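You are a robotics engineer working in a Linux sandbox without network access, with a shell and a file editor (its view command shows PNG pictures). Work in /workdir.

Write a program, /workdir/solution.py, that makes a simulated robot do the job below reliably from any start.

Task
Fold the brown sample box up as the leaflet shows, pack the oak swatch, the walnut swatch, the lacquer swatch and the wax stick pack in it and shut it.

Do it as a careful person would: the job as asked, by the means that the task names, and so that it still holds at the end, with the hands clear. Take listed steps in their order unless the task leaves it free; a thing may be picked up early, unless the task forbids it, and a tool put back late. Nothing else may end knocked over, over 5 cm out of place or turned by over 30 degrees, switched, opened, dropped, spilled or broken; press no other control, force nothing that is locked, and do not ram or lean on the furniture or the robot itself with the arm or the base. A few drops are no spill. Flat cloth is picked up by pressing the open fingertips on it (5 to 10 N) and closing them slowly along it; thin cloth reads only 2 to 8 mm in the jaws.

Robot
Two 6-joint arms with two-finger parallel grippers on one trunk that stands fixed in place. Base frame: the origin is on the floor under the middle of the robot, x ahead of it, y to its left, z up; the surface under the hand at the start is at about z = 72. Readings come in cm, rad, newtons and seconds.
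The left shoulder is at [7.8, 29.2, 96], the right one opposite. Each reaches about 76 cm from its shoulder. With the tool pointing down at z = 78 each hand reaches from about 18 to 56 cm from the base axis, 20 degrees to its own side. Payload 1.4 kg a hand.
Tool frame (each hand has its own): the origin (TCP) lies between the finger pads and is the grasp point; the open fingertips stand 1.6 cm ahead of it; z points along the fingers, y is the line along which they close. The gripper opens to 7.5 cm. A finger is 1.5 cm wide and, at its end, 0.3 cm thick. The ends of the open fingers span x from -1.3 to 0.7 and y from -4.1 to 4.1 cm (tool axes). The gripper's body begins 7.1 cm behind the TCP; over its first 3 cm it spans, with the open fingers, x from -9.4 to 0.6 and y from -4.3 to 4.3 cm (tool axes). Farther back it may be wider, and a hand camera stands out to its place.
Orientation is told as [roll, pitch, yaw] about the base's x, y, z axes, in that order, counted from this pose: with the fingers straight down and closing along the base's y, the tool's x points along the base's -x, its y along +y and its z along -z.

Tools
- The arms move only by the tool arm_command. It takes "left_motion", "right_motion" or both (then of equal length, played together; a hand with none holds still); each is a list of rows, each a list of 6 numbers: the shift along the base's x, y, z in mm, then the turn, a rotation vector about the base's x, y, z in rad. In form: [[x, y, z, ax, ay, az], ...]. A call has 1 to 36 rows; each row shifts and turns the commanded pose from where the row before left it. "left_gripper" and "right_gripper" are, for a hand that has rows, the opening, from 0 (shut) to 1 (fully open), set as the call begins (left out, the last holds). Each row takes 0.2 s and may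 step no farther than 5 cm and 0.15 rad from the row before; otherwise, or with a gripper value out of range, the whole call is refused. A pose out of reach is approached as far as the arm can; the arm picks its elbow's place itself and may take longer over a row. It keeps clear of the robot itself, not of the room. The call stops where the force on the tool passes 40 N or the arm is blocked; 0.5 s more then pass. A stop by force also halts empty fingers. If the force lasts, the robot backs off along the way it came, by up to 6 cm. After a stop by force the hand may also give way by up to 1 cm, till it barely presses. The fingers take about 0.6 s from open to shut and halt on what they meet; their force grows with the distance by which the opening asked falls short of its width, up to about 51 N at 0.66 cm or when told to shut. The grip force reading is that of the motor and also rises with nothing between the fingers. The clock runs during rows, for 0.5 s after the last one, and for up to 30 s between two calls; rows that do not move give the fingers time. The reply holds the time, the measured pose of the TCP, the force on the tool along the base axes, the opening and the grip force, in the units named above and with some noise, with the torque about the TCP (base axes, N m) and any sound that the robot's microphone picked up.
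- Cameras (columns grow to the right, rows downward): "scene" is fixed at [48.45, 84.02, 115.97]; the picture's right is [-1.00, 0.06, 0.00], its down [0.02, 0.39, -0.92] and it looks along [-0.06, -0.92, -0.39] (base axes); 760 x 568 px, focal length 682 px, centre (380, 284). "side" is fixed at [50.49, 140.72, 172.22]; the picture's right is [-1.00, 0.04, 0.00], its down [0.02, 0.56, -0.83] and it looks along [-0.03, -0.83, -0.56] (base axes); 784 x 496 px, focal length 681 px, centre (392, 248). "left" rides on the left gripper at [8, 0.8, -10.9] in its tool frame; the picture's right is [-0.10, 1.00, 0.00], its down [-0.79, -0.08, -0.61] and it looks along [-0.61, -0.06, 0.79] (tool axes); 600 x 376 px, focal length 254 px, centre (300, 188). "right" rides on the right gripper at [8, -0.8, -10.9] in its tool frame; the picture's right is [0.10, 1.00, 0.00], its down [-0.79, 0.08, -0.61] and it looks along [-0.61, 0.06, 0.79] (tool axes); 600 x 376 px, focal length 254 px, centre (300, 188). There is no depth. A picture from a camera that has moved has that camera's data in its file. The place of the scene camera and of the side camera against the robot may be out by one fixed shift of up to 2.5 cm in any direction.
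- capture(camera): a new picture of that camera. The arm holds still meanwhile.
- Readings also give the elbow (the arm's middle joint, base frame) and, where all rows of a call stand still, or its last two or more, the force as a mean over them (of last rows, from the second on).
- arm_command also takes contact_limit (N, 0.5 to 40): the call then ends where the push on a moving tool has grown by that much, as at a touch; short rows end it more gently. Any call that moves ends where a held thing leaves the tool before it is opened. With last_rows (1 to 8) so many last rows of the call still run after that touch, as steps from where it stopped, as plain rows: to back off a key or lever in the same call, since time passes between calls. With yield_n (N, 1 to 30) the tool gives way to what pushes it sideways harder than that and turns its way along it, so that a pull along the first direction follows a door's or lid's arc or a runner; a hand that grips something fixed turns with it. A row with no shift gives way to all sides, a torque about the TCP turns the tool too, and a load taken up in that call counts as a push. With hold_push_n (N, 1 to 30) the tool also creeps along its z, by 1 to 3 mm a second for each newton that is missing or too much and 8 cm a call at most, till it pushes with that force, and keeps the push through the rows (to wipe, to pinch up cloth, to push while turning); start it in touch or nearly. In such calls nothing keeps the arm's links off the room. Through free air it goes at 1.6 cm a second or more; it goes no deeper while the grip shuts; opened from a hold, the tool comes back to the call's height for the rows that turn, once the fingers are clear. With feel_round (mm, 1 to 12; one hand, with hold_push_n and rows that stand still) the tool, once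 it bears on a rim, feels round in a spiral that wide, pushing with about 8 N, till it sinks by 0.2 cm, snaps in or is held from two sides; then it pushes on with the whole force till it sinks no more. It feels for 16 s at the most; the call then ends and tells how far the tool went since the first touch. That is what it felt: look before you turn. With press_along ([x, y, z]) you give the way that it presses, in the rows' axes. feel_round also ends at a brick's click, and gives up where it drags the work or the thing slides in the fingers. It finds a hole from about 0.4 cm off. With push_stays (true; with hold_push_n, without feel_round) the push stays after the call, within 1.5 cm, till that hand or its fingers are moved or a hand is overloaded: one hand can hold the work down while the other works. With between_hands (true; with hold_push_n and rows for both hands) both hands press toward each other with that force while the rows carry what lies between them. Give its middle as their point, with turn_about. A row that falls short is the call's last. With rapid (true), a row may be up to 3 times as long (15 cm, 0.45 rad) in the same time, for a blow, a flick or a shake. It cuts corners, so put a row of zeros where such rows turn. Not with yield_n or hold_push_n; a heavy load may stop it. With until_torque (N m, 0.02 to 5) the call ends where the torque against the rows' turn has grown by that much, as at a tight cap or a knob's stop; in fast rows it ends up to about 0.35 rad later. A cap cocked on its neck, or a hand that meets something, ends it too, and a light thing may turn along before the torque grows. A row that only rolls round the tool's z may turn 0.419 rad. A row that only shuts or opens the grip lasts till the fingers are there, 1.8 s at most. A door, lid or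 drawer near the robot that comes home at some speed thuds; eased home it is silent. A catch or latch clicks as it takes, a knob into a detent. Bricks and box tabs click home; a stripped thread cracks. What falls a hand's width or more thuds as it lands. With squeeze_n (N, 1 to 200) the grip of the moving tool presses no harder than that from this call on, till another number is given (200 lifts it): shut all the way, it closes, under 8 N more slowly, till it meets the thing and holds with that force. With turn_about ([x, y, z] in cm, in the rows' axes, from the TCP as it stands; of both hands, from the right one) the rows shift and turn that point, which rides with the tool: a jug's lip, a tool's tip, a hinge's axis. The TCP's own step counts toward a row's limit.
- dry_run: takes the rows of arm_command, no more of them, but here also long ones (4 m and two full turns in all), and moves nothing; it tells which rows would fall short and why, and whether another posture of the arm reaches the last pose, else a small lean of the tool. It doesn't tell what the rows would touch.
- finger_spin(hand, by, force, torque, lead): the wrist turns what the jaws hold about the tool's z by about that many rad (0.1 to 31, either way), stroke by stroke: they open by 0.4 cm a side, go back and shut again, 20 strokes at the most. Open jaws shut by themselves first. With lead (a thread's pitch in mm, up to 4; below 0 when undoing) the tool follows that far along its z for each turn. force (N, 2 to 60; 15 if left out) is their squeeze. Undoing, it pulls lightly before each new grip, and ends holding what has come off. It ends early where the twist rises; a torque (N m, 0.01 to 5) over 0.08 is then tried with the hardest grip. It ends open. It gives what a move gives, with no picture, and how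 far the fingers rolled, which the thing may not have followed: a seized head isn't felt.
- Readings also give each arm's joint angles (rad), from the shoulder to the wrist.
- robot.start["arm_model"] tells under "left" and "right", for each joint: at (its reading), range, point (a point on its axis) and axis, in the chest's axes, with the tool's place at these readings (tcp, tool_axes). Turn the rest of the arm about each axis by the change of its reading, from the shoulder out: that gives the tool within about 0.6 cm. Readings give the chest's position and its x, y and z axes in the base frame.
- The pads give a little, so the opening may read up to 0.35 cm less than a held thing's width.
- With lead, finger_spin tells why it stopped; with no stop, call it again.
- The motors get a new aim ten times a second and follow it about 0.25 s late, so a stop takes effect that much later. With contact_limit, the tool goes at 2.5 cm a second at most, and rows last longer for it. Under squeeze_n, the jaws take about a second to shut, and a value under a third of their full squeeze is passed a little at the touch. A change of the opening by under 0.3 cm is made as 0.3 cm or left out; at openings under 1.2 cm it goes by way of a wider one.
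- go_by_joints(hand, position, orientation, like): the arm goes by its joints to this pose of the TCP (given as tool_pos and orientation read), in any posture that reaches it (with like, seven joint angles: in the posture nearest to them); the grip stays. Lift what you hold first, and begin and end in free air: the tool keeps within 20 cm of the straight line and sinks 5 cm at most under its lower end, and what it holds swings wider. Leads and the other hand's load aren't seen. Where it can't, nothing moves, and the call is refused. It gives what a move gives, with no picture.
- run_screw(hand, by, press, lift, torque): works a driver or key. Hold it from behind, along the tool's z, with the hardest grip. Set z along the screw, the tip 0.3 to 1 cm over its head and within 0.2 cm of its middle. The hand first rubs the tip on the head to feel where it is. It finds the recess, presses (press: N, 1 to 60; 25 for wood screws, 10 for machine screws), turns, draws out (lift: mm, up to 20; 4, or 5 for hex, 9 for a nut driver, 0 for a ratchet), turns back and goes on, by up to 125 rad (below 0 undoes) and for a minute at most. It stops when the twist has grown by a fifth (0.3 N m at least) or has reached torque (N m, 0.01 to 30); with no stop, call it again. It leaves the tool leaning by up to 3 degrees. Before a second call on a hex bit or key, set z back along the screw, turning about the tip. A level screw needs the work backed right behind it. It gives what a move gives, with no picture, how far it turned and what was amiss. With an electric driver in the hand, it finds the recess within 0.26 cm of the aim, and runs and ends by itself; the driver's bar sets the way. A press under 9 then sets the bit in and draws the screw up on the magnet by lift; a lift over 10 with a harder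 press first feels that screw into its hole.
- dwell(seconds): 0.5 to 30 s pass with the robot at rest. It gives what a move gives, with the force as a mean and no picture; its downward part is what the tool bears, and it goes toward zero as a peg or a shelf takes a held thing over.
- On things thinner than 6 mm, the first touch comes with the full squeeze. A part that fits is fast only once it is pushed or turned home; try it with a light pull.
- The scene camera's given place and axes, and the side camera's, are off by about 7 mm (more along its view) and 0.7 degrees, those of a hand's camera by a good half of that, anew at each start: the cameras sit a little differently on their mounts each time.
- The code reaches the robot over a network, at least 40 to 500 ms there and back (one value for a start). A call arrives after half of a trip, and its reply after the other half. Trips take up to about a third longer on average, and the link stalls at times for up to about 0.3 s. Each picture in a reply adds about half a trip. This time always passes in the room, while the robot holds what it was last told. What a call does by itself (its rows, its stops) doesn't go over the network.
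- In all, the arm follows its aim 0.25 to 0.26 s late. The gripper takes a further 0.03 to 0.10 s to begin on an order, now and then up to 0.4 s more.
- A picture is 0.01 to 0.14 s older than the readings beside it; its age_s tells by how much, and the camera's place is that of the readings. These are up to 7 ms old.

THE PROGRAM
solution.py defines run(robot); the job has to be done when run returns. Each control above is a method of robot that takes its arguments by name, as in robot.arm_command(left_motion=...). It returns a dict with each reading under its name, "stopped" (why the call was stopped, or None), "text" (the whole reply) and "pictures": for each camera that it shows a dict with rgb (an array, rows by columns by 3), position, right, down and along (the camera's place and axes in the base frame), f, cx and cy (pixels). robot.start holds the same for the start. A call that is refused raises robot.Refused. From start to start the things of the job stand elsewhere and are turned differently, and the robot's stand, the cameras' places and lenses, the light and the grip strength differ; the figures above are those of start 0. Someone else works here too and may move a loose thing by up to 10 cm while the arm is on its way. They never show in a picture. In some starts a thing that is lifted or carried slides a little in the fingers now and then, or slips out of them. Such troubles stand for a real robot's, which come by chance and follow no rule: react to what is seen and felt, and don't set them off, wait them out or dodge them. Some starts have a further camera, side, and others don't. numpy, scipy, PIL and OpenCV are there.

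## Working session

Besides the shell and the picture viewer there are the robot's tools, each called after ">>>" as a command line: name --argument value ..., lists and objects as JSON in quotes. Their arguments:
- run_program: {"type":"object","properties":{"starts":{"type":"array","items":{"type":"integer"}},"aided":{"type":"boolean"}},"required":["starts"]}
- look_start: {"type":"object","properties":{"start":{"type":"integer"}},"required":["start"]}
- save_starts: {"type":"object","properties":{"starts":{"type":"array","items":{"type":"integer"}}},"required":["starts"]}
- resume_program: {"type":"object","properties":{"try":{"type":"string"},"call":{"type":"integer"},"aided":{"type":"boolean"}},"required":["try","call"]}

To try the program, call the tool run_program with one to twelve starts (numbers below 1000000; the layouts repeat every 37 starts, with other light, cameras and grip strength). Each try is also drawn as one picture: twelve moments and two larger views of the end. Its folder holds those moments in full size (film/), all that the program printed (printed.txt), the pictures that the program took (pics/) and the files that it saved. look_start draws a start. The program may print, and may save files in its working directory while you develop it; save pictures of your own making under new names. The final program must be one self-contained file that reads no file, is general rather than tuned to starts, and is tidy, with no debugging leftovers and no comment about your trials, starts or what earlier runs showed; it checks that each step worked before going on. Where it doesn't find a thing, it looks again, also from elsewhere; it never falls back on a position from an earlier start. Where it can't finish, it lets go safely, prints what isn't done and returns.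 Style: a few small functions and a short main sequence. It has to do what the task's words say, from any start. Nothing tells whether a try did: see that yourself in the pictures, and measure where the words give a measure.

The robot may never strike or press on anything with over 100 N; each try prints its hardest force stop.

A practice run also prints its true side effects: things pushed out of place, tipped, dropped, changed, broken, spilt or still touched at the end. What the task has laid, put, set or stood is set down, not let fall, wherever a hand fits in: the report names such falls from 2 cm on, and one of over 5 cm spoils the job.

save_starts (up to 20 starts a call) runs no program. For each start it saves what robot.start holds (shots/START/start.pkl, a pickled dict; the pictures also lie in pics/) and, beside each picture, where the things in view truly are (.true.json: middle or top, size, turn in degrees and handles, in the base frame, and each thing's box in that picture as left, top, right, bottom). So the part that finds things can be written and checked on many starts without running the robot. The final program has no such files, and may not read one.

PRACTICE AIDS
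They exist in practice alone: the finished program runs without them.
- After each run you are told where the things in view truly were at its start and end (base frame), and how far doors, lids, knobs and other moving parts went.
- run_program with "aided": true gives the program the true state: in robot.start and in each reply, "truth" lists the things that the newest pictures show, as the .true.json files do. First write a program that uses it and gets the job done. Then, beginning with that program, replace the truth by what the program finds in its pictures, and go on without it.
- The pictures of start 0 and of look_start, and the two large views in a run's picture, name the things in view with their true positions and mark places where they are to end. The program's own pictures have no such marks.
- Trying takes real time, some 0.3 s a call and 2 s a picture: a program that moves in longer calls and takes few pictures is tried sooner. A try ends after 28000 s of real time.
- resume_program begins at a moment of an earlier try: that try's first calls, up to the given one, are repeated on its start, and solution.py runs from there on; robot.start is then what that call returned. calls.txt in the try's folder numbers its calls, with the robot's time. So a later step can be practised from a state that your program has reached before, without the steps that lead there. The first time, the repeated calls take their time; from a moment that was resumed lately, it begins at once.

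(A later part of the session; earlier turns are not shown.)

```bash
cd /workdir; cat src/e_cell.py src/e_survey.py
```

```text
# ---- The robot; poses are (fingertip, tool axes) in the box frame, whose z is 0 on the table ----

def stacked(path):
    return np.array([pose[0] for pose in path]), np.array([pose[1] for pose in path])


def between(start, goal, step, turn):
    """Evenly spaced poses that lead from one pose to another."""
    shift, spin = goal[0] - start[0], rotvec(goal[1] @ start[1].T)
    count = int(max(1, np.ceil(np.linalg.norm(shift) / step), np.ceil(np.linalg.norm(spin) / turn)))
    return [(start[0] + share * shift, rot(share * spin) @ start[1]) for share in np.arange(1, count + 1) / count]


class Hand:
    def __init__(self, cell, name):
        self.cell, self.name = cell, name
        self.arm = Kinematics(cell.reply, name)
        self.offset, self.twist, self.lead = np.zeros(3), np.eye(3), np.zeros(3)
        self.command, self.opening = self.read(), self.width
        tip, axes = self.command
        self.mount = camera_mount([cell.reply["pictures"][name]], (tip - TIP * axes[:, 2], axes))

    def reading(self, key):
        return np.array(self.cell.reply[f"{self.name}_{key}"])

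    @property
    def width(self):
        return float(self.reading("gripper_width"))

    @property
    def force(self):
        return self.reading("contact_force") @ self.cell.turn

    @property
    def loaded(self):
        """Whether the fingers are shut on something as wide as an item."""
        return self.opening == 0 and self.width > 3.3

    def read(self):
        axes = Rotation.from_euler("xyz", self.reading("orientation")).as_matrix() @ DOWN
        return self.reading("tool_pos") + TIP * axes[:, 2], axes

    def to_box(self, pose):
        return (pose[0] + self.offset - self.cell.origin) @ self.cell.turn, self.cell.turn.T @ self.twist @ pose[1]

    def to_base(self, pose):
        return pose[0] @ self.cell.turn.T + self.cell.origin - self.offset, self.twist.T @ self.cell.turn @ pose[1]

    @property
    def pose(self):
        return self.to_box(self.read())

    @property
    def aim(self):
        tip, axes = self.to_box(self.command)
        return tip - self.lead, axes

    def finger(self, toward):
        """Where the inner edge of the fingertip on that side is."""
        tip, axes = self.pose
        return tip + axes[:, 1] * np.sign(axes[:, 1] @ toward) * self.width / 2

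    def toward_shoulder(self, spot):
        return unit(((self.arm.points[0] - self.cell.origin) @ self.cell.turn - spot) * vec(1, 1, 0))

    def obstructed(self, tips, axes, width):
        """At which of these poses (base frame) the hand meets something that stands on the table."""
        points = tips[:, None] + hand_points(width) @ axes.transpose(0, 2, 1) + self.offset
        return self.cell.table.meets(points).any(1) & (tips[:, 2] + self.offset[2] > TABLE - 0.5)

    def follows(self, path, width=7.5):
        """How many of these poses, from the first on, the arm can take with a little to spare."""
        tips, axes = self.to_base(stacked(path))
        count = int(np.cumprod(self.arm.spare(tips, axes, width + 0.6) > self.cell.margin).sum())
        return count and int(np.cumprod(~self.obstructed(tips[:count], axes[:count], width)).sum())

    def reaches(self, path, width=7.5):
        return self.follows(path, width) == len(path)

    def room(self, path, width):
        """The room that the arm takes along these poses."""
        return np.concatenate([self.arm.shape(*self.to_base(pose), width) for pose in path])

    def pushing(self, pose, force, lever=(0, 0, 0)):
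        turn = self.cell.turn
        return self.to_box(self.arm.pushing(*self.to_base(pose), turn @ force, turn @ vec(*lever)))

    def rows(self, path, width, step, turn):
        """For each pose, the rows that lead to it."""
        legs, wanted, (tip, axes) = [], self.command, self.command
        for pose in path:
            legs.append([])
            for wanted in between(wanted, self.to_base((pose[0] + self.lead, pose[1])), step, turn):
                for new_tip, new_axes in between((tip, axes), self.arm.nearest(*wanted, width), 4.7, 0.149):
                    legs[-1].append(np.r_[10 * (new_tip - tip - TIP * (new_axes - axes)[:, 2]), rotvec(new_axes @ axes.T)])
                    tip, axes = new_tip, new_axes
        return legs

    def follow(self, rows):
        tip, axes = self.command
        for row in rows:
            turned = rot(row[3:]) @ axes
            tip, axes = tip + row[:3] / 10 + TIP * (turned[:, 2] - axes[:, 2]), turned
        self.command = tip, axes

    def move(self, path, width=None, **options):
        self.cell.move({self: path}, {} if width is None else {self: width}, **options)

    def trim(self, within=0.15, most=1.5, weights=1):
        """Bring the hand to where it is aimed, by leading the soft joints."""
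        pose = self.aim
        for _ in range(4):
            miss = (pose[0] - self.pose[0]) * weights
            if np.linalg.norm(miss) < within:
                break
            self.lead = np.clip(self.lead + miss, -most, most)
            self.move([pose])
        note("  trim", self.cell.robot.n, self.lead, (pose[0] - self.pose[0]), np.degrees(rotvec(pose[1] @ self.pose[1].T)).round(1))  # dev

    def lowest(self, pose):
        return pose[0][2] + (hand_points(round(self.width, 1)) @ pose[1][2]).min()

    def touch(self, pose, height=0.0):
        """Lower the fingertips lightly onto the table, or onto something this high, and correct the hand's height by it."""
        for depth in (0.1, 0.55, 1.0, 1.45):
            before = self.lowest(self.pose)
            self.move([(pose[0] + (height - depth - self.lowest(pose)) * Z, pose[1])], step=0.7, settle=1)
            if self.force[2] > 16 or depth > 0.1 and before - self.lowest(self.pose) < 0.17:
                break
        note("  felt", self.cell.robot.n, depth, self.lowest(self.pose) - height, self.force)  # dev
        self.offset = self.offset - np.clip(self.lowest(self.pose) - height + 0.08, -1.2, 1.2) * Z

    def ease(self, most=15):
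        """Raise the poses to come if the hand presses down harder than this."""
        self.offset = self.offset - max(self.force[2] - most, 0) / 25 * Z

    def arc(self, start, goal, rise):
        """Poses (base frame) that lead evenly in the joints from one pose to another, rising on the way."""
        low, high = self.arm.limits.T
        corners = [np.clip(self.arm.inverse(tip + lift * Z, axes), low + 0.06 * (lift > 0), high - 0.06 * (lift > 0))
                   for (tip, axes), lift in ((start, 0), (start, rise), (goal, rise), (goal, 0))]
        return [self.arm.forward(joints)[:2] for a, b in zip(corners, corners[1:])
                for joints in np.linspace(a, b, int(np.ceil(np.abs(b - a).max() / 0.1 - 0.01)) + 1)[1:]] + [goal]

    def hazards(self, path, width, card, other, load):
        """At how many of these poses (base frame) the arm comes too near to anything."""
        tips, axes = stacked(path)
        count = self.obstructed(tips, axes, width).sum() + (trunk_gap(tips, axes, width) < 0).sum()
        for pose in path:
            tip, own = self.to_box(pose)
            count += hand_meets((tip + own[:, 2], own), width, card, 1.0) or tip[2] < 3
            count += gap(self.arm.shape(*pose, width), other) < 2.5
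            count += load and ((np.linalg.norm((card - tip)[:, :2], axis=1) < 4.5) & (card[:, 2] > tip[2] - 1.8)).any()
        return count

    def travel(self, pose, width=None, load=False, tries=3):
        """Go through free air to a pose."""
        cell, wide = self.cell, round(max(self.width, width or 0), 1)
        if self.arm.spare(*self.to_base(pose), self.width if width is None else width) < -0.02:
            raise Failed(f"the {self.name} hand cannot reach {np.round(pose[0])}")
        other = cell.other(self)
        card, other = card_points(cell.angles), other.arm.shape(*other.read(), round(other.width, 1))
        path = min((self.arc(self.command, self.to_base(pose), rise) for rise in (0, 4, 9, 15, 22)),
                   key=lambda path: 100 * self.hazards(path, wide, card, other, load) + len(path))
        note("  hazards", self.name, self.hazards(path, wide, card, other, load)) if self.hazards(path, wide, card, other, load) else 0  # dev
        self.lead = np.zeros(3)
        try:
            self.move([self.to_box(pose) for pose in path], width, step=2.5 if load else 4.5, turn=0.1 if load else 0.145, carrying=load)
        except FellShort:
            if tries == 1:
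                raise
            self.travel(pose, width, load, tries - 1)
        tip, axes = self.read()
        if np.linalg.norm(tip - self.command[0]) > 2.5 or np.linalg.norm(rotvec(axes @ self.command[1].T)) > 0.12:
            note("resync", self.name, tip - self.command[0])  # dev
            self.command = tip, axes

    def relax(self):
        """Stay in place, without any push."""
        self.lead = np.zeros(3)
        self.move([self.pose], settle=1)

    def back_off(self, distance):
        """Draw the fingers back along themselves, without any push."""
        tip, axes = self.pose
        with suppress(Failed):
            self.move([(tip, axes), (tip - distance * axes[:, 2], axes)])

    def park(self):
        tip = vec(27, 33 if self.name == "left" else -33, 98)
        if np.linalg.norm(self.command[0] - tip) > 3:
            self.travel(self.to_box((tip, DOWN)))

    def view(self):
        """A picture of the hand's camera, placed in the box frame."""
        view = View(self.cell.robot.capture(camera=self.name)["pictures"][self.name], self)
        tip, axes = self.pose
        view.eye, view.axes, view.reading = tip + axes @ (self.mount[0] - TIP * Z), axes @ self.mount[1], self.read()
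        return view

    def seen_pose(self, view):
        axes = view.axes @ self.mount[1].T
        return view.eye - axes @ (self.mount[0] - TIP * Z), axes

    def errors(self, view):
        """The offset and the twist of the arm's readings, from a view that was fitted to the box."""
        tip, axes = self.seen_pose(view)
        return self.cell.in_base(tip) - view.reading[0], self.cell.turn @ axes @ view.reading[1].T

    def look(self, slid=0.0, **doubts):
        """Measure where the hand is against the box, which may have slid this far (cm), and how its hinges stand."""
        cell, view, (tip, axes) = self.cell, self.view(), self.pose
        cell.doubt(**doubts)
        doubts = {**{name: 3 for name in HINGES if abs(cell.angles[name]) > 8 and name not in cell.locked}, **cell.doubts}
        before, named = (dict(cell.angles), view.eye, view.axes), dict(cell.doubts)  # dev
        view, angles, counts = fit_close(view, cell.angles, tip, slid, doubts)
        if fitted_share(counts) < (0.3 if cell.just_surveyed else 0.55):
            looked(self, view, before, slid, named, fitted_share(counts))  # dev
            raise Lost("the box is not where it should be")
        cell.angles, cell.just_surveyed = angles, False
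        cell.doubts = {name: doubt for name, doubt in cell.doubts.items() if not borne_out(counts, name)}
        (seen, seen_axes), blame = self.seen_pose(view), slid ** 2 / (slid ** 2 + 0.3 ** 2)
        anchor = cell.in_base(tip)
        cell.turn = cell.turn @ rot(-rotvec(seen_axes @ axes.T)[2] * Z)
        cell.origin = anchor - cell.turn @ (tip + blame * (seen - tip) * vec(1, 1, 0))
        self.offset, self.twist = self.errors(view)
        drift = 0.1 * (cell.left.offset + cell.right.offset) * vec(1, 1, 0)
        cell.origin, cell.left.offset, cell.right.offset = cell.origin - drift, cell.left.offset - drift, cell.right.offset - drift
        looked(self, view, before, slid, named, fitted_share(counts))  # dev


class Cell:
    def __init__(self, robot):
        self.robot, self.reply = robot, robot.start
        self.origin, self.turn = vec(40, 0, TABLE), np.eye(3)
        self.angles, self.margin, self.clicks = dict.fromkeys(HINGES, 0.0), 0.04, 0
        self.table, self.items, self.packed, self.just_surveyed = Table(), {}, {}, False
        self.stations, self.doubts, self.locked = list(STATIONS), {}, {}
        self.left, self.right = Hand(self, "left"), Hand(self, "right")

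    @property
    def yaw(self):
        return np.degrees(np.arctan2(self.turn[1, 0], self.turn[0, 0]))

    def hear(self, reply):
        self.reply = reply
        self.clicks += reply["text"].count("click")

    def wait(self, seconds):
        self.hear(self.robot.dwell(seconds=seconds))

    def doubt(self, **doubts):
        """Note by how many degrees these hinges may be off, until a picture shows them."""
        self.doubts.update({name: max(doubt, self.doubts.get(name, 0)) for name, doubt in doubts.items() if name not in self.locked})

    def in_base(self, points):
        return points @ self.turn.T + self.origin

    def supported(self, spot, margin):
        """Whether the table reaches this far round a spot of the box frame."""
        return self.table.free[self.table.cells(self.in_base(spot))] >= margin

    def room_round(self, points):
        """How far these points of the box frame stay from all else on the table."""
        return self.table.room[self.table.cells(self.in_base(points))].min()

    def item(self, name):
        """Where an item lies on the table, in the box frame."""
        spot, yaw = self.items[name]
        return (spot - self.origin) @ self.turn, yaw - self.yaw

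    def note_item(self, name, place):
        """Note where an item lies on the table (box frame), or with None that it does not."""
        self.items.pop(name, None)
        if place:
            self.items[name] = self.in_base(place[0] * vec(1, 1, 0)), place[1] + self.yaw
        self.table.lay_out([spot for spot, _ in self.items.values()])

    def other(self, hand):
        return self.left if hand is self.right else self.right

    @contextmanager
    def supposing(self, spot, yaw):
        """Plan for a while as if the box lay there, with more to spare."""
        here = self.origin, self.turn, self.margin
        self.origin, self.turn, self.margin = vec(*spot, TABLE), turn_z(yaw), 0.1
        try:
            yield
        finally:
            self.origin, self.turn, self.margin = here

    @contextmanager
    def stretching(self, bend):
        """Let the elbows straighten up to this bend for a while."""
        self.left.arm.least_bend = self.right.arm.least_bend = bend
        try:
            yield
        finally:
            self.left.arm.least_bend = self.right.arm.least_bend = Kinematics.least_bend

    def play(self, rows, count, options):
        """Run the hands' rows. Returns None, or else the row at which they stopped and why."""
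        for start in range(0, count, 36):
            part = {hand: (own + [np.zeros(6)] * count)[start:min(start + 36, count)] for hand, own in rows.items()}
            self.hear(self.robot.arm_command(**{hand.name + "_motion": [row.tolist() for row in own]
                                                for hand, own in part.items()}, **options))
            why = self.reply["stopped"]
            for hand in (self.left, self.right):
                hand.follow(part.get(hand, ()))
                if why or hand.name + " hand out of reach" in self.reply["text"]:
                    hand.command = hand.read()
            if why or "out of reach" in self.reply["text"]:
                row = re.search(r"row (\d+)", why or "")
                return start + (int(row[1]) if row else count), why or "a pose was out of reach"

    def move(self, paths, widths, step=2.5, turn=0.12, settle=0, carrying=False, **options):
        """Move the hands through their poses; the widths are in cm. Unless carrying, card may leave the fingers."""
        for hand, width in widths.items():
            hand.opening, options[hand.name + "_gripper"] = width, min(max(width / 7.5, 0), 1)
        idle = {hand: [hand.aim] for hand in (self.left, self.right) if hand not in paths}
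        for _ in range(5):
            legs = {hand: hand.rows(path, round(max(hand.width, widths.get(hand, 0)), 1), step, turn) for hand, path in paths.items()}
            rows = {hand: sum(own, []) for hand, own in legs.items()}
            stop = self.play(rows, max(map(len, rows.values())) + settle, options)
            if not stop:
                return
            if carrying or "left the tool" not in stop[1]:
                break
            paths = {**idle, **{hand: path[min(np.searchsorted(np.cumsum([*map(len, legs[hand])]), stop[0]), len(path) - 1):]
                                for hand, path in paths.items()}}
        raise (Slipped if "left the tool" in stop[1] else FellShort if re.search("out of reach|blocked", stop[1]) else Failed)(stop[1])
# ---- Looking over the whole table ----

LOOKOUTS = {"right": ((31, -30, 145), (32, -16, 200), (36, -38, 190), (42, -14, 150)),
            "left": ((31, 28, 190), (33, 12, 165), (42, 14, 210), (36, 38, 170))}


def overview(cell, rounds):
    """Pictures from high up, with each hand at its lookouts, and of the fixed camera; all in the box frame."""
    views = []
    for k in rounds:
        for hand in (cell.left, cell.right):
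            x, y, turn = LOOKOUTS[hand.name][k]
            hand.travel(hand.to_box((vec(x, y, TABLE + 30), tool_axes(leaning(heading(turn), 8), heading(turn)))), 7.5 * (k % 2))
        views += [cell.left.view(), cell.right.view()]
    return views + [View(cell.robot.capture(camera="scene")["pictures"]["scene"]).enter(cell.origin, cell.turn)]


def locate_box(cell, views, reach, swing):
    """Find the box within this reach and turn of where it was. Returns the views that show it, fitted to it."""
    vague = [name for name in HINGES if cell.doubts.get(name, 0) > 5]
    spot, yaw, views = find_box(views, cell.angles, reach, np.arange(-swing, swing, 5), vague)
    cell.origin, cell.turn, cell.just_surveyed = cell.in_base(spot), cell.turn @ turn_z(yaw), True
    for name in vague:
        scan_hinge(views, cell.angles, name, cell.doubts[name])
        cell.doubts[name] = 12
    for view in views:
        fit_view(view, cell.angles, np.zeros(3), vec(1, 1, 1, 1, 1, 1), {}, (4, 3))
    note("located", cell.robot.n, len(views), cell.origin[:2], cell.yaw, box_error(cell), angs(cell.angles), "TRUE", angs(true_angles()))  # dev
    return views


def locate_items(cell, views):
    """Find the items that are still to be packed, first near where they were. Returns whether all are in view."""
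    seen = True
    for name in [name for name in ITEMS if name not in cell.packed]:
        place = name in cell.items and find_item(views, cell.angles, name, cell.item(name)[0], 12)
        place = place or find_item(views, cell.angles, name, np.zeros(3), 65)
        if place:
            cell.note_item(name, place)
        seen = seen and bool(place)
    note("items", seen, *[f"{name[:3]} {fmt(spot[:2].round(1))}" for name, (spot, _) in cell.items.items()])  # dev
    return seen


def survey(cell):
    """Find the box and the items, and map the table round them."""
    views = locate_box(cell, overview(cell, (0, 1)), 45, 180)
    for view in views:
        if view.hand:
            view.hand.twist = view.hand.errors(view)[1]
    if not locate_items(cell, views):
        locate_items(cell, views + overview(cell, (2, 3)))
    covered = [card_points(cell.angles)] + [plane(cell.item(name)[0], 3, 0.7).reshape(-1, 3) for name in cell.items]
    cell.table.measure(views, cell.origin, cell.turn, np.concatenate(covered))
    cell.note_item(None, None)


def let_go_safely(cell):
    """Put down what the hands hold, open them and draw them back from whatever they touch."""
    for hand in (cell.left, cell.right):
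        with suppress(Failed):
            while hand.loaded and hand.aim[0][2] > max(hand.pose[0][2] - 0.8, 0):
                hand.move([(hand.aim[0] - 0.7 * Z, hand.aim[1])], settle=1, carrying=True)
        if hand.pose[0][2] < 22:
            with suppress(Failed):
                hand.relax()
                hand.move([hand.aim], min(hand.width + 2.5, 7.5), settle=2, squeeze_n=200)
            hand.back_off(6)


def recover(cell, *unsure):
    """After a mishap: let go, and find the box, these hinges and the items anew."""
    let_go_safely(cell)
    cell.doubt(**dict.fromkeys(unsure, 35))
    views = locate_box(cell, overview(cell, (0, 1)), 20, 50)
    if not locate_items(cell, views):
        locate_items(cell, views + overview(cell, (2, 3)))


def persist(cell, step, *args, unsure=(), tries=4):
    """Do a step; after a mishap look anew and do it again."""
    for left in reversed(range(tries)):
        try:
            return step(cell, *args)
        except Failed as reason:
            note("!!! FAILED", cell.robot.n, step.__name__, *map(str, args), str(reason))  # dev
            if not left:
                raise
            if not isinstance(reason, Moved):
                with suppress(Failed):
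                    recover(cell, *unsure)
```

```bash
cd /workdir; cat dev/pinch4.py; cat dev/pinch2.py | head -40; cat dev/hooks.py | head -150; cat src/d_kin.py
```

```text
import sys,pickle
exec(open('/workdir/dev/pinch2.py').read().split("if __name__")[0])
rows=[]
for d in sorted(sum([glob.glob('/workdir/runs/'+r+'*') for r in sys.argv[1:]],[])):
    C=pickle.load(open(d+'/cps.pkl','rb')); L=open(d+'/log.txt').read()
    for m in re.finditer(r'--- pinch (\w+) (\w+) (\S+) (\S+).*\n(?:(?!---).*\n)*?  shut (\d+).*\n(?:(?!---).*\n)*?  rolled (\d+) (.*)\n',L):
        name,h,n=m[1],m[2],int(m[5]); o=''
        for k in (n-2,n-1,n):
            c=cellat(C,k); hand=getattr(c,h); f=Flap(c.angles,name); tip,ax=hand.pose
            lean=np.degrees(np.arcsin(ax[:,2]@f.out)); cl=np.degrees(np.arcsin(hand.aim[1][:,2]@f.out)); F=hand.force
            tq=(hand.reading('wrist_torque')@c.turn+np.cross(-TIP*ax[:,2]/100,F))@np.cross(Z,f.out)
            o+=' |l%4.1f'%lean if k==n-2 else ' |l%4.1f c%4.1f Fz%3.0f Fo%3.0f sh%4.1f w%.1f'%(lean,cl,F[2],F@f.out,tq/max(F[2],1)*200/hand.width,hand.width)
        a=re.search(r'\w+=(\d+)',m[7]); sh=hand.toward_shoulder(tip); dist=np.linalg.norm((c.in_base(tip)-hand.arm.points[0])[:2])
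        if c.truth.get(name,{}).get('now',0)<5: rows.append('%s %s %s'%(name,h[0],d[-2:])+o+' g%2.0f > %s'%(hand.reading('grasp_force'),a[1] if a else 0))
print(*sorted(rows),sep='\n')
import sys,pickle
exec(open('/workdir/dev/dbg.py').read())
def cellat(C,n):
    st=pickle.loads(C[n]); cell=Cell.__new__(Cell); vars(cell).update(st['cell']); cell.reply=st['reply']; cell.truth=st['truth']
    for h in HANDS:
        hand=Hand.__new__(Hand); vars(hand).update(st['hands'][h]); arm=Kinematics.__new__(Kinematics); vars(arm).update(hand.arm); hand.arm=arm; hand.cell=cell; setattr(cell,h,hand)
    return cell
if __name__=='__main__':
  rows=[]
  for d in sorted(glob.glob('/workdir/runs/'+sys.argv[1]+'*')):
    C=pickle.load(open(d+'/cps.pkl','rb')); L=open(d+'/log.txt').read()
    for m in re.finditer(r'--- pinch (\w+) (\w+) (\S+) (\S+)\n(?:(?!---).*\n)*?  shut (\d+).*\n(?:(?!---).*\n)*?  rolled (\d+) (.*)\n',L):
        name,h,n=m[1],m[2],int(m[5]); o=''; 
        for k in (n-1,n):
            c=cellat(C,k); hand=getattr(c,h); f=Flap(c.angles,name); tip,ax=hand.pose
            lean=np.degrees(np.arcsin(ax[:,2]@f.out)); tq=hand.reading('wrist_torque')@c.turn@np.cross(f.out,Z)
            o+=' lean %.1f tq %.2f w %.1f'%(lean,tq,hand.width)
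        a=re.search(r'\w+=(\d+)',m[7]); sh=hand.toward_shoulder(tip)
        if tip[2]<2: rows.append('%s %s %s%2s sh %4.0f now %2.0f'%(d[-2:],name,h[0],m[4],wrap(bearing(sh)-bearing(-f.out)),c.truth.get(name,{}).get('now',-1))+o+' z %.1f g %.0f -> %s'%(tip[2],hand.reading('grasp_force'),a[1] if a else 0))
  print(*sorted(rows,key=lambda r:r[3:10]),sep='\n')
import pickle, os, time
LOG = open('log.txt', 'w')
TRUTH = {}
SHORT = {'right side':'sideR','left side':'sideL','right front ear':'fearR','left front ear':'fearL','right back ear':'bearR','left back ear':'bearL',
         'front wall':'front','wall top':'top','inner wall':'inner','back wall':'back','lid':'lid','lid flap':'tuck','right lid wing':'wingR','left lid wing':'wingL'}
def fmt(x):
    if isinstance(x,(np.ndarray,float)): return str(np.round(x,2).tolist()).replace(' ','')
    return x
def note(*a):
    print(*map(fmt,a),file=LOG,flush=True)
class Spy:
    """wraps the robot: counts calls, keeps truth, logs odd text"""
    def __init__(s,robot): s.r=robot; s.start=robot.start; s.Refused=robot.Refused; s.n=0; s.take(robot.start); s.hist=[]
    def take(s,r):
        for l in r['text'].split('\n'):
            if l.strip() and not l.startswith(('t:','left_','right_','chest','taken','left joints','right joints','stopped in','stops so')): note('TXT',s.n,l[:260])
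        for t in r.get('truth',[]):
            n=t['name'].replace('brown sample box ',''); TRUTH[SHORT.get(n,n.replace('brown sample ',''))]=dict(t,call=s.n)
        return r
    def __getattr__(s,name):
        f=getattr(s.r,name)
        def call(**kw):
            if CELLS: CPS[s.n]=snapshot(CELLS[-1],{})
            r=f(**kw); s.n+=1; s.take(r)
            if r.get('stopped'): note('STOP',s.n,r['stopped'])
            s.hist.append((s.n,name,kw,{k:v for k,v in r.items() if k not in('pictures','truth')}))
            return r
        return call
def true_angles(fresh=None):
    a={k:t['now'] for k,t in TRUTH.items() if k in NAMES and (fresh is None or t['call']>=fresh)}
    if 'inner' in a: a['inner']+=TRUTH['top']['now'] if 'top' in TRUTH else 0
    return a
def angs(d): return ' '.join('%s=%.0f'%(k,v) for k,v in d.items() if abs(v)>1.5 and (k[:4]!='bear' or len(d)<3))
def box_error(cell):
    b=TRUTH.get('box')
    if not b: return ''
    t=TRUTH.get('inside')
    c=vec(*b['centre'])
    return 'boxerr %s %.1f%s'%(fmt(((c-cell.origin)@cell.turn)[:2].round(1)),wrap(b['yaw']-np.degrees(np.arctan2(cell.turn[1,0],cell.turn[0,0]))),' tilt %s'%b['tilt'] if b.get('tilt') else '')
LOOKS=[]
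def looked(hand,view,before,slid,unsure,counts):
    c=hand.cell; ta=true_angles()
    note('look',c.robot.n,hand.name[0],float(counts),'off',hand.offset.round(1),np.degrees(rotvec(hand.twist)).round(1),box_error(c),*['%s %.0f/%s'%(k,c.angles[k],'%.0f'%ta[k] if k in ta else '?') for k in unsure])
    LOOKS.append(dict(n=c.robot.n,hand=hand.name,rgb=view.rgb,f=view.f,centre=view.centre,eye=view.eye,axes=view.axes,before=before,tip=hand.pose[0],slid=slid,unsure=unsure,angles=dict(c.angles),truth=ta))
CHEAT=True
def cheat(cell,unsure):
    if CHEAT: cell.angles.update(true_angles(cell.robot.n))
def where(hand,tag='',*names):
    c=hand.cell; ta=true_angles(c.robot.n)
    note(' ',tag,c.robot.n,hand.name[0],'tip',hand.pose[0].round(1),'w',hand.width,'g',round(float(hand.reading('grasp_force'))),'F',hand.force.round().astype(int),angs({k:v for k,v in ta.items() if not names or k in names}),box_error(c))
def truebox(cell):
    b=TRUTH['box']; cell.origin=vec(*b['centre'][:2],72); cell.turn=turn_z(b['yaw'])
CELLS=[]; CPS={}
_init=Cell.__init__
def _cell_init(self,robot): _init(self,robot); CELLS.append(self)
Cell.__init__=_cell_init
def snapshot(cell,extra):
    return pickle.dumps(dict(cell={k:v for k,v in vars(cell).items() if k not in HANDS+('robot','reply','table')},hands={h:{k:(vars(v) if k=='arm' else v) for k,v in vars(getattr(cell,h)).items() if k!='cell'} for h in HANDS},
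               reply={k:v for k,v in cell.reply.items() if k not in('pictures','truth','text','arm_model')},truth=dict(TRUTH),n=cell.robot.n,extra=extra))
def checkpoint(cell,tag,**extra):
    open('cp_%s.pkl'%tag,'wb').write(snapshot(cell,extra)); note('CHECKPOINT',tag,'call',cell.robot.n)
def restore(robot,blob):
    import base64,zlib
    st=pickle.loads(zlib.decompress(base64.b64decode(blob))); cell=Cell.__new__(Cell); cell.margin=.04; cell.stations=[]; cell.clicks=0; cell.doubts={}; cell.locked={}; cell.table,cell.items,cell.packed,cell.just_surveyed=Table(),{},{},False; vars(cell).update(st['cell']); TRUTH.update(st['truth'])
    cell.robot=robot; cell.reply=st['reply']; robot.n=st['n']
    for h in HANDS:
        hand=Hand.__new__(Hand); vars(hand).update(st['hands'][h]); arm=Kinematics.__new__(Kinematics); vars(arm).update(hand.arm); hand.arm=arm; hand.cell=cell; setattr(cell,h,hand)
    cell.extra=st['extra']; CELLS.append(cell)
    if 'table' in st: cell.table.free,cell.table.clear=(t.astype(float) for t in st['table']); cell.table.fixed=np.clip(6*(1.5-cell.table.clear),0,28); cell.note_item(None,None)
    return cell
def run(robot):
    import traceback
    robot=Spy(robot)
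    try: job(robot)
    except Exception: note(traceback.format_exc()[-900:])
    note('END',angs(true_angles()))
    if CELLS: CPS[robot.n]=snapshot(CELLS[-1],{}); CPS['table']=[t.astype('f2') for t in (CELLS[-1].table.free,CELLS[-1].table.clear)]
    pickle.dump(CPS,open('cps.pkl','wb')); pickle.dump(LOOKS,open('looks.pkl','wb')); pickle.dump(robot.hist,open('hist.pkl','wb'))
def truth_item(cell,name):
    t,b=TRUTH.get(name),TRUTH.get('box')
    return '' if not t or not b else '%s %.0f'%(fmt(((vec(*t['centre'])-b['centre'])@turn_z(b['yaw'])).round(1)),wrap(t['yaw']-b['yaw'],180))
# ---- The arms' shape and kinematics; tips and axes may be single poses or arrays of them ----

JOINTS = [0, 1, 3, 4, 5, 6]
STIFFNESS = vec(80, 80, 80, 10, 10, 10)
FINGER = np.array([(0, 0.6, 0.25), (1.6, 1.3, 0.5), (3, 2.5, 0.8), (4.7, 4, 1.5), (6.5, 7.3, 2.4), (8, 9.4, 2.55),
                   (10.5, 9.4, 2.55)])


@lru_cache(200)
def hand_points(width):
    """Points on the outside of the hand, in the tool's axes from the middle between the fingertips."""
    points = [(x, side * (width / 2 + thickness), -behind) for behind, flare, thickness in FINGER
              for x in np.linspace(-flare, 0.6, 2 + int(behind / 2)) for side in (1, -1)]
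    points += [(x, y, z) for x in (-9.4, -4.4, 0.6) for y in (-4.3, 0, 4.3) for z in (-8.7, -11.7)]
    points += [2.8 * heading(turn) + vec(-4.45, 0, z) for turn in range(0, 360, 60) for z in (-14, -18, -22)]
    points += [(x, y, z) for x in (4, 7.8, 10.3) for y in (-1.8, 1.8) for z in (-12.3, -15)]
    return np.array(points)


def hand_meets(pose, width, points, margin=0.3):
    """Whether the hand, short of its very tips, meets the table or any of the points."""
    own = hand_points(width)
    if (own[own[:, 2] < -2] @ pose[1][2]).min() + pose[0][2] < margin:
        return True
    x, y, z = ((points - pose[0]) @ pose[1]).T
    y, behind = np.abs(y), -z
    flare, thickness = (np.interp(behind, FINGER[:, 0], FINGER[:, i]) + margin for i in (1, 2))
    finger = (np.abs(behind - 5.5) < 5.5) & (x > -flare) & (x < 0.6 + margin) & (y > width / 2 - margin) & (y < width / 2 + thickness)
    palm = (np.abs(behind - 10.2) < 1.5 + margin) & (np.abs(x + 4.4) < 5 + margin) & (y < 4.3 + margin)
    wrist = (np.abs(behind - 20) < 9) & (np.hypot(x + 4.45, y) < 3 + margin)
    camera = (np.abs(behind - 13.6) < 1.4 + margin) & (np.abs(x - 5) < 5.3 + margin) & (y < 1.8 + margin)
    return (finger | palm | wrist | camera).any()


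def gap(balls, others):
    """The least distance between two sets of balls (rows of x, y, z, radius)."""
    return (cdist(balls[:, :3], others[:, :3]) - balls[:, 3:] - others[:, 3]).min()


def trunk_gap(tip, axes, width):
    """How far the hand stays from the place, round the trunk's crossbar, that the arms refuse to enter."""
    x, z = (axes[..., i, :] @ hand_points(width).T + tip[..., i, None] for i in (0, 2))
    return np.maximum(x - 16.3, np.abs(z - 84) - 5.1).min(-1)


class Kinematics:
    least_bend = 0.55

    def __init__(self, start, hand):
        model, chest = start["arm_model"][hand], vec(*start["chest position"])
        self.zero = np.array(model["at"])[JOINTS]
        self.limits = np.array(model["range"])[JOINTS]
        self.points = np.array(model["point"])[JOINTS] + chest
        self.axes = unit(np.array(model["axis"])[JOINTS])
        self.tool = np.array(model["tool_axes"]).T
        self.tip = vec(*model["tcp"]) + chest + TIP * self.tool[:, 2]
        tip, axes, _, points = self.forward(np.zeros(6))
        wrist = vec(points[5, 0], *points[4, 1:])
        self.wrist = (wrist - tip) @ axes
        self.links = np.diff([*points[:4], wrist], axis=0)[:, ::2]
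        self.mirror = vec(1, np.sign(self.axes[0, 2]), 1)

    def forward(self, joints):
        """The fingertip's place, the tool's axes, the Jacobian there, and points on the joints."""
        turn, shift, points, axes = np.eye(3), np.zeros(3), [], []
        for point, axis, change in zip(self.points, self.axes, joints - self.zero):
            points.append(turn @ point + shift)
            axes.append(turn @ axis)
            own = rot(axis * change)
            turn, shift = turn @ own, shift + turn @ (point - own @ point)
        tip, points, axes = turn @ self.tip + shift, np.array(points), np.array(axes)
        return tip, turn @ self.tool, np.r_[np.cross(axes, tip - points).T, axes.T], points

    def inverse(self, tip, axes):
        shoulder, upper, fore, last = self.links
        wrist = (tip + axes @ self.wrist - self.points[0]) * self.mirror
        swing = np.arctan2(wrist[..., 1], wrist[..., 0])
        cos, sin = np.cos(swing), np.sin(swing)
        (x0, x1, x2), (z0, z1, z2) = ((cos * v[..., 0] + sin * v[..., 1], cos * v[..., 1] - sin * v[..., 0], v[..., 2])
                                      for v in (axes[..., 0] * self.mirror, axes[..., 2] * self.mirror))
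        pitch, bend = np.arctan2(-z0, -z2) + np.pi, np.arccos(np.clip(z1, -1, 1))
        ahead, up = np.sin(pitch), np.cos(pitch)
        roll = np.arctan2(x1 * np.sin(bend) - z1 * (x0 * ahead + x2 * up), x0 * up - x2 * ahead)
        out = np.hypot(wrist[..., 0], wrist[..., 1]) - shoulder[0] - last[1] * ahead
        high = wrist[..., 2] - shoulder[1] - last[1] * up
        a, b = upper[1], np.hypot(*fore)
        knee = np.arccos(np.clip((out ** 2 + high ** 2 - a ** 2 - b ** 2) / (2 * a * b), -1, 1))
        lift = np.arctan2(out, high) - np.arctan2(b * np.sin(knee), a + b * np.cos(knee))
        elbow = knee - np.arctan2(*fore)
        return np.stack([swing, lift, elbow, pitch - lift - elbow, bend, roll], -1)

    def spare(self, tip, axes, width):
        """How far (rad) a pose lies within the joints' ranges; below 0 if it is out of reach."""
        joints, (low, high) = self.inverse(tip, axes), self.limits.T
        return np.min([np.minimum(joints - low, high - joints).min(-1), (joints[..., 2] - self.least_bend) / 4,
                       trunk_gap(tip, axes, width) / 15], 0)

    def nearest(self, tip, axes, width):
        """A pose like this one, but turned into the joints' ranges and kept off the trunk."""
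        for _ in range(12):
            joints = self.inverse(tip, axes)
            allowed = np.clip(joints, *self.limits.T)
            if np.abs(allowed - joints).max() < 0.005:
                break
            axes = self.forward(allowed)[1]
        return tip + np.clip(-trunk_gap(tip, axes, width), 0, 2) * X, axes

    def shape(self, tip, axes, width):
        """Balls that cover the hand, the wrist and the forearm."""
        _, _, jacobian, points = self.forward(self.inverse(tip, axes))
        hand = hand_points(width) @ axes.T + tip
        links = [*np.linspace(points[2], points[3], 7), points[4], points[4] - 2.5 * jacobian[3:, 4]]
        return np.r_[np.c_[hand, np.zeros(len(hand))], np.c_[links, np.full(len(links), 3.7)]]

    def pushing(self, tip, axes, force, lever=(0, 0, 0)):
        """The pose to command so that the soft joints push with this force (N), or as much of it as they bear."""
        joints = self.inverse(tip, axes)
        at, turned, jacobian, _ = self.forward(joints)
        torque = (jacobian[:3].T @ force + jacobian[3:].T @ np.cross(lever, force)) / 100
        pushed, bent, _, _ = self.forward(joints + torque / STIFFNESS)
        excess = max(np.linalg.norm(pushed - at) / 11, np.linalg.norm(rotvec(bent @ turned.T)) / 0.34, 1)
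        pushed, bent, _, _ = self.forward(joints + torque / STIFFNESS / excess)
        return tip + pushed - at, bent @ turned.T @ axes
```

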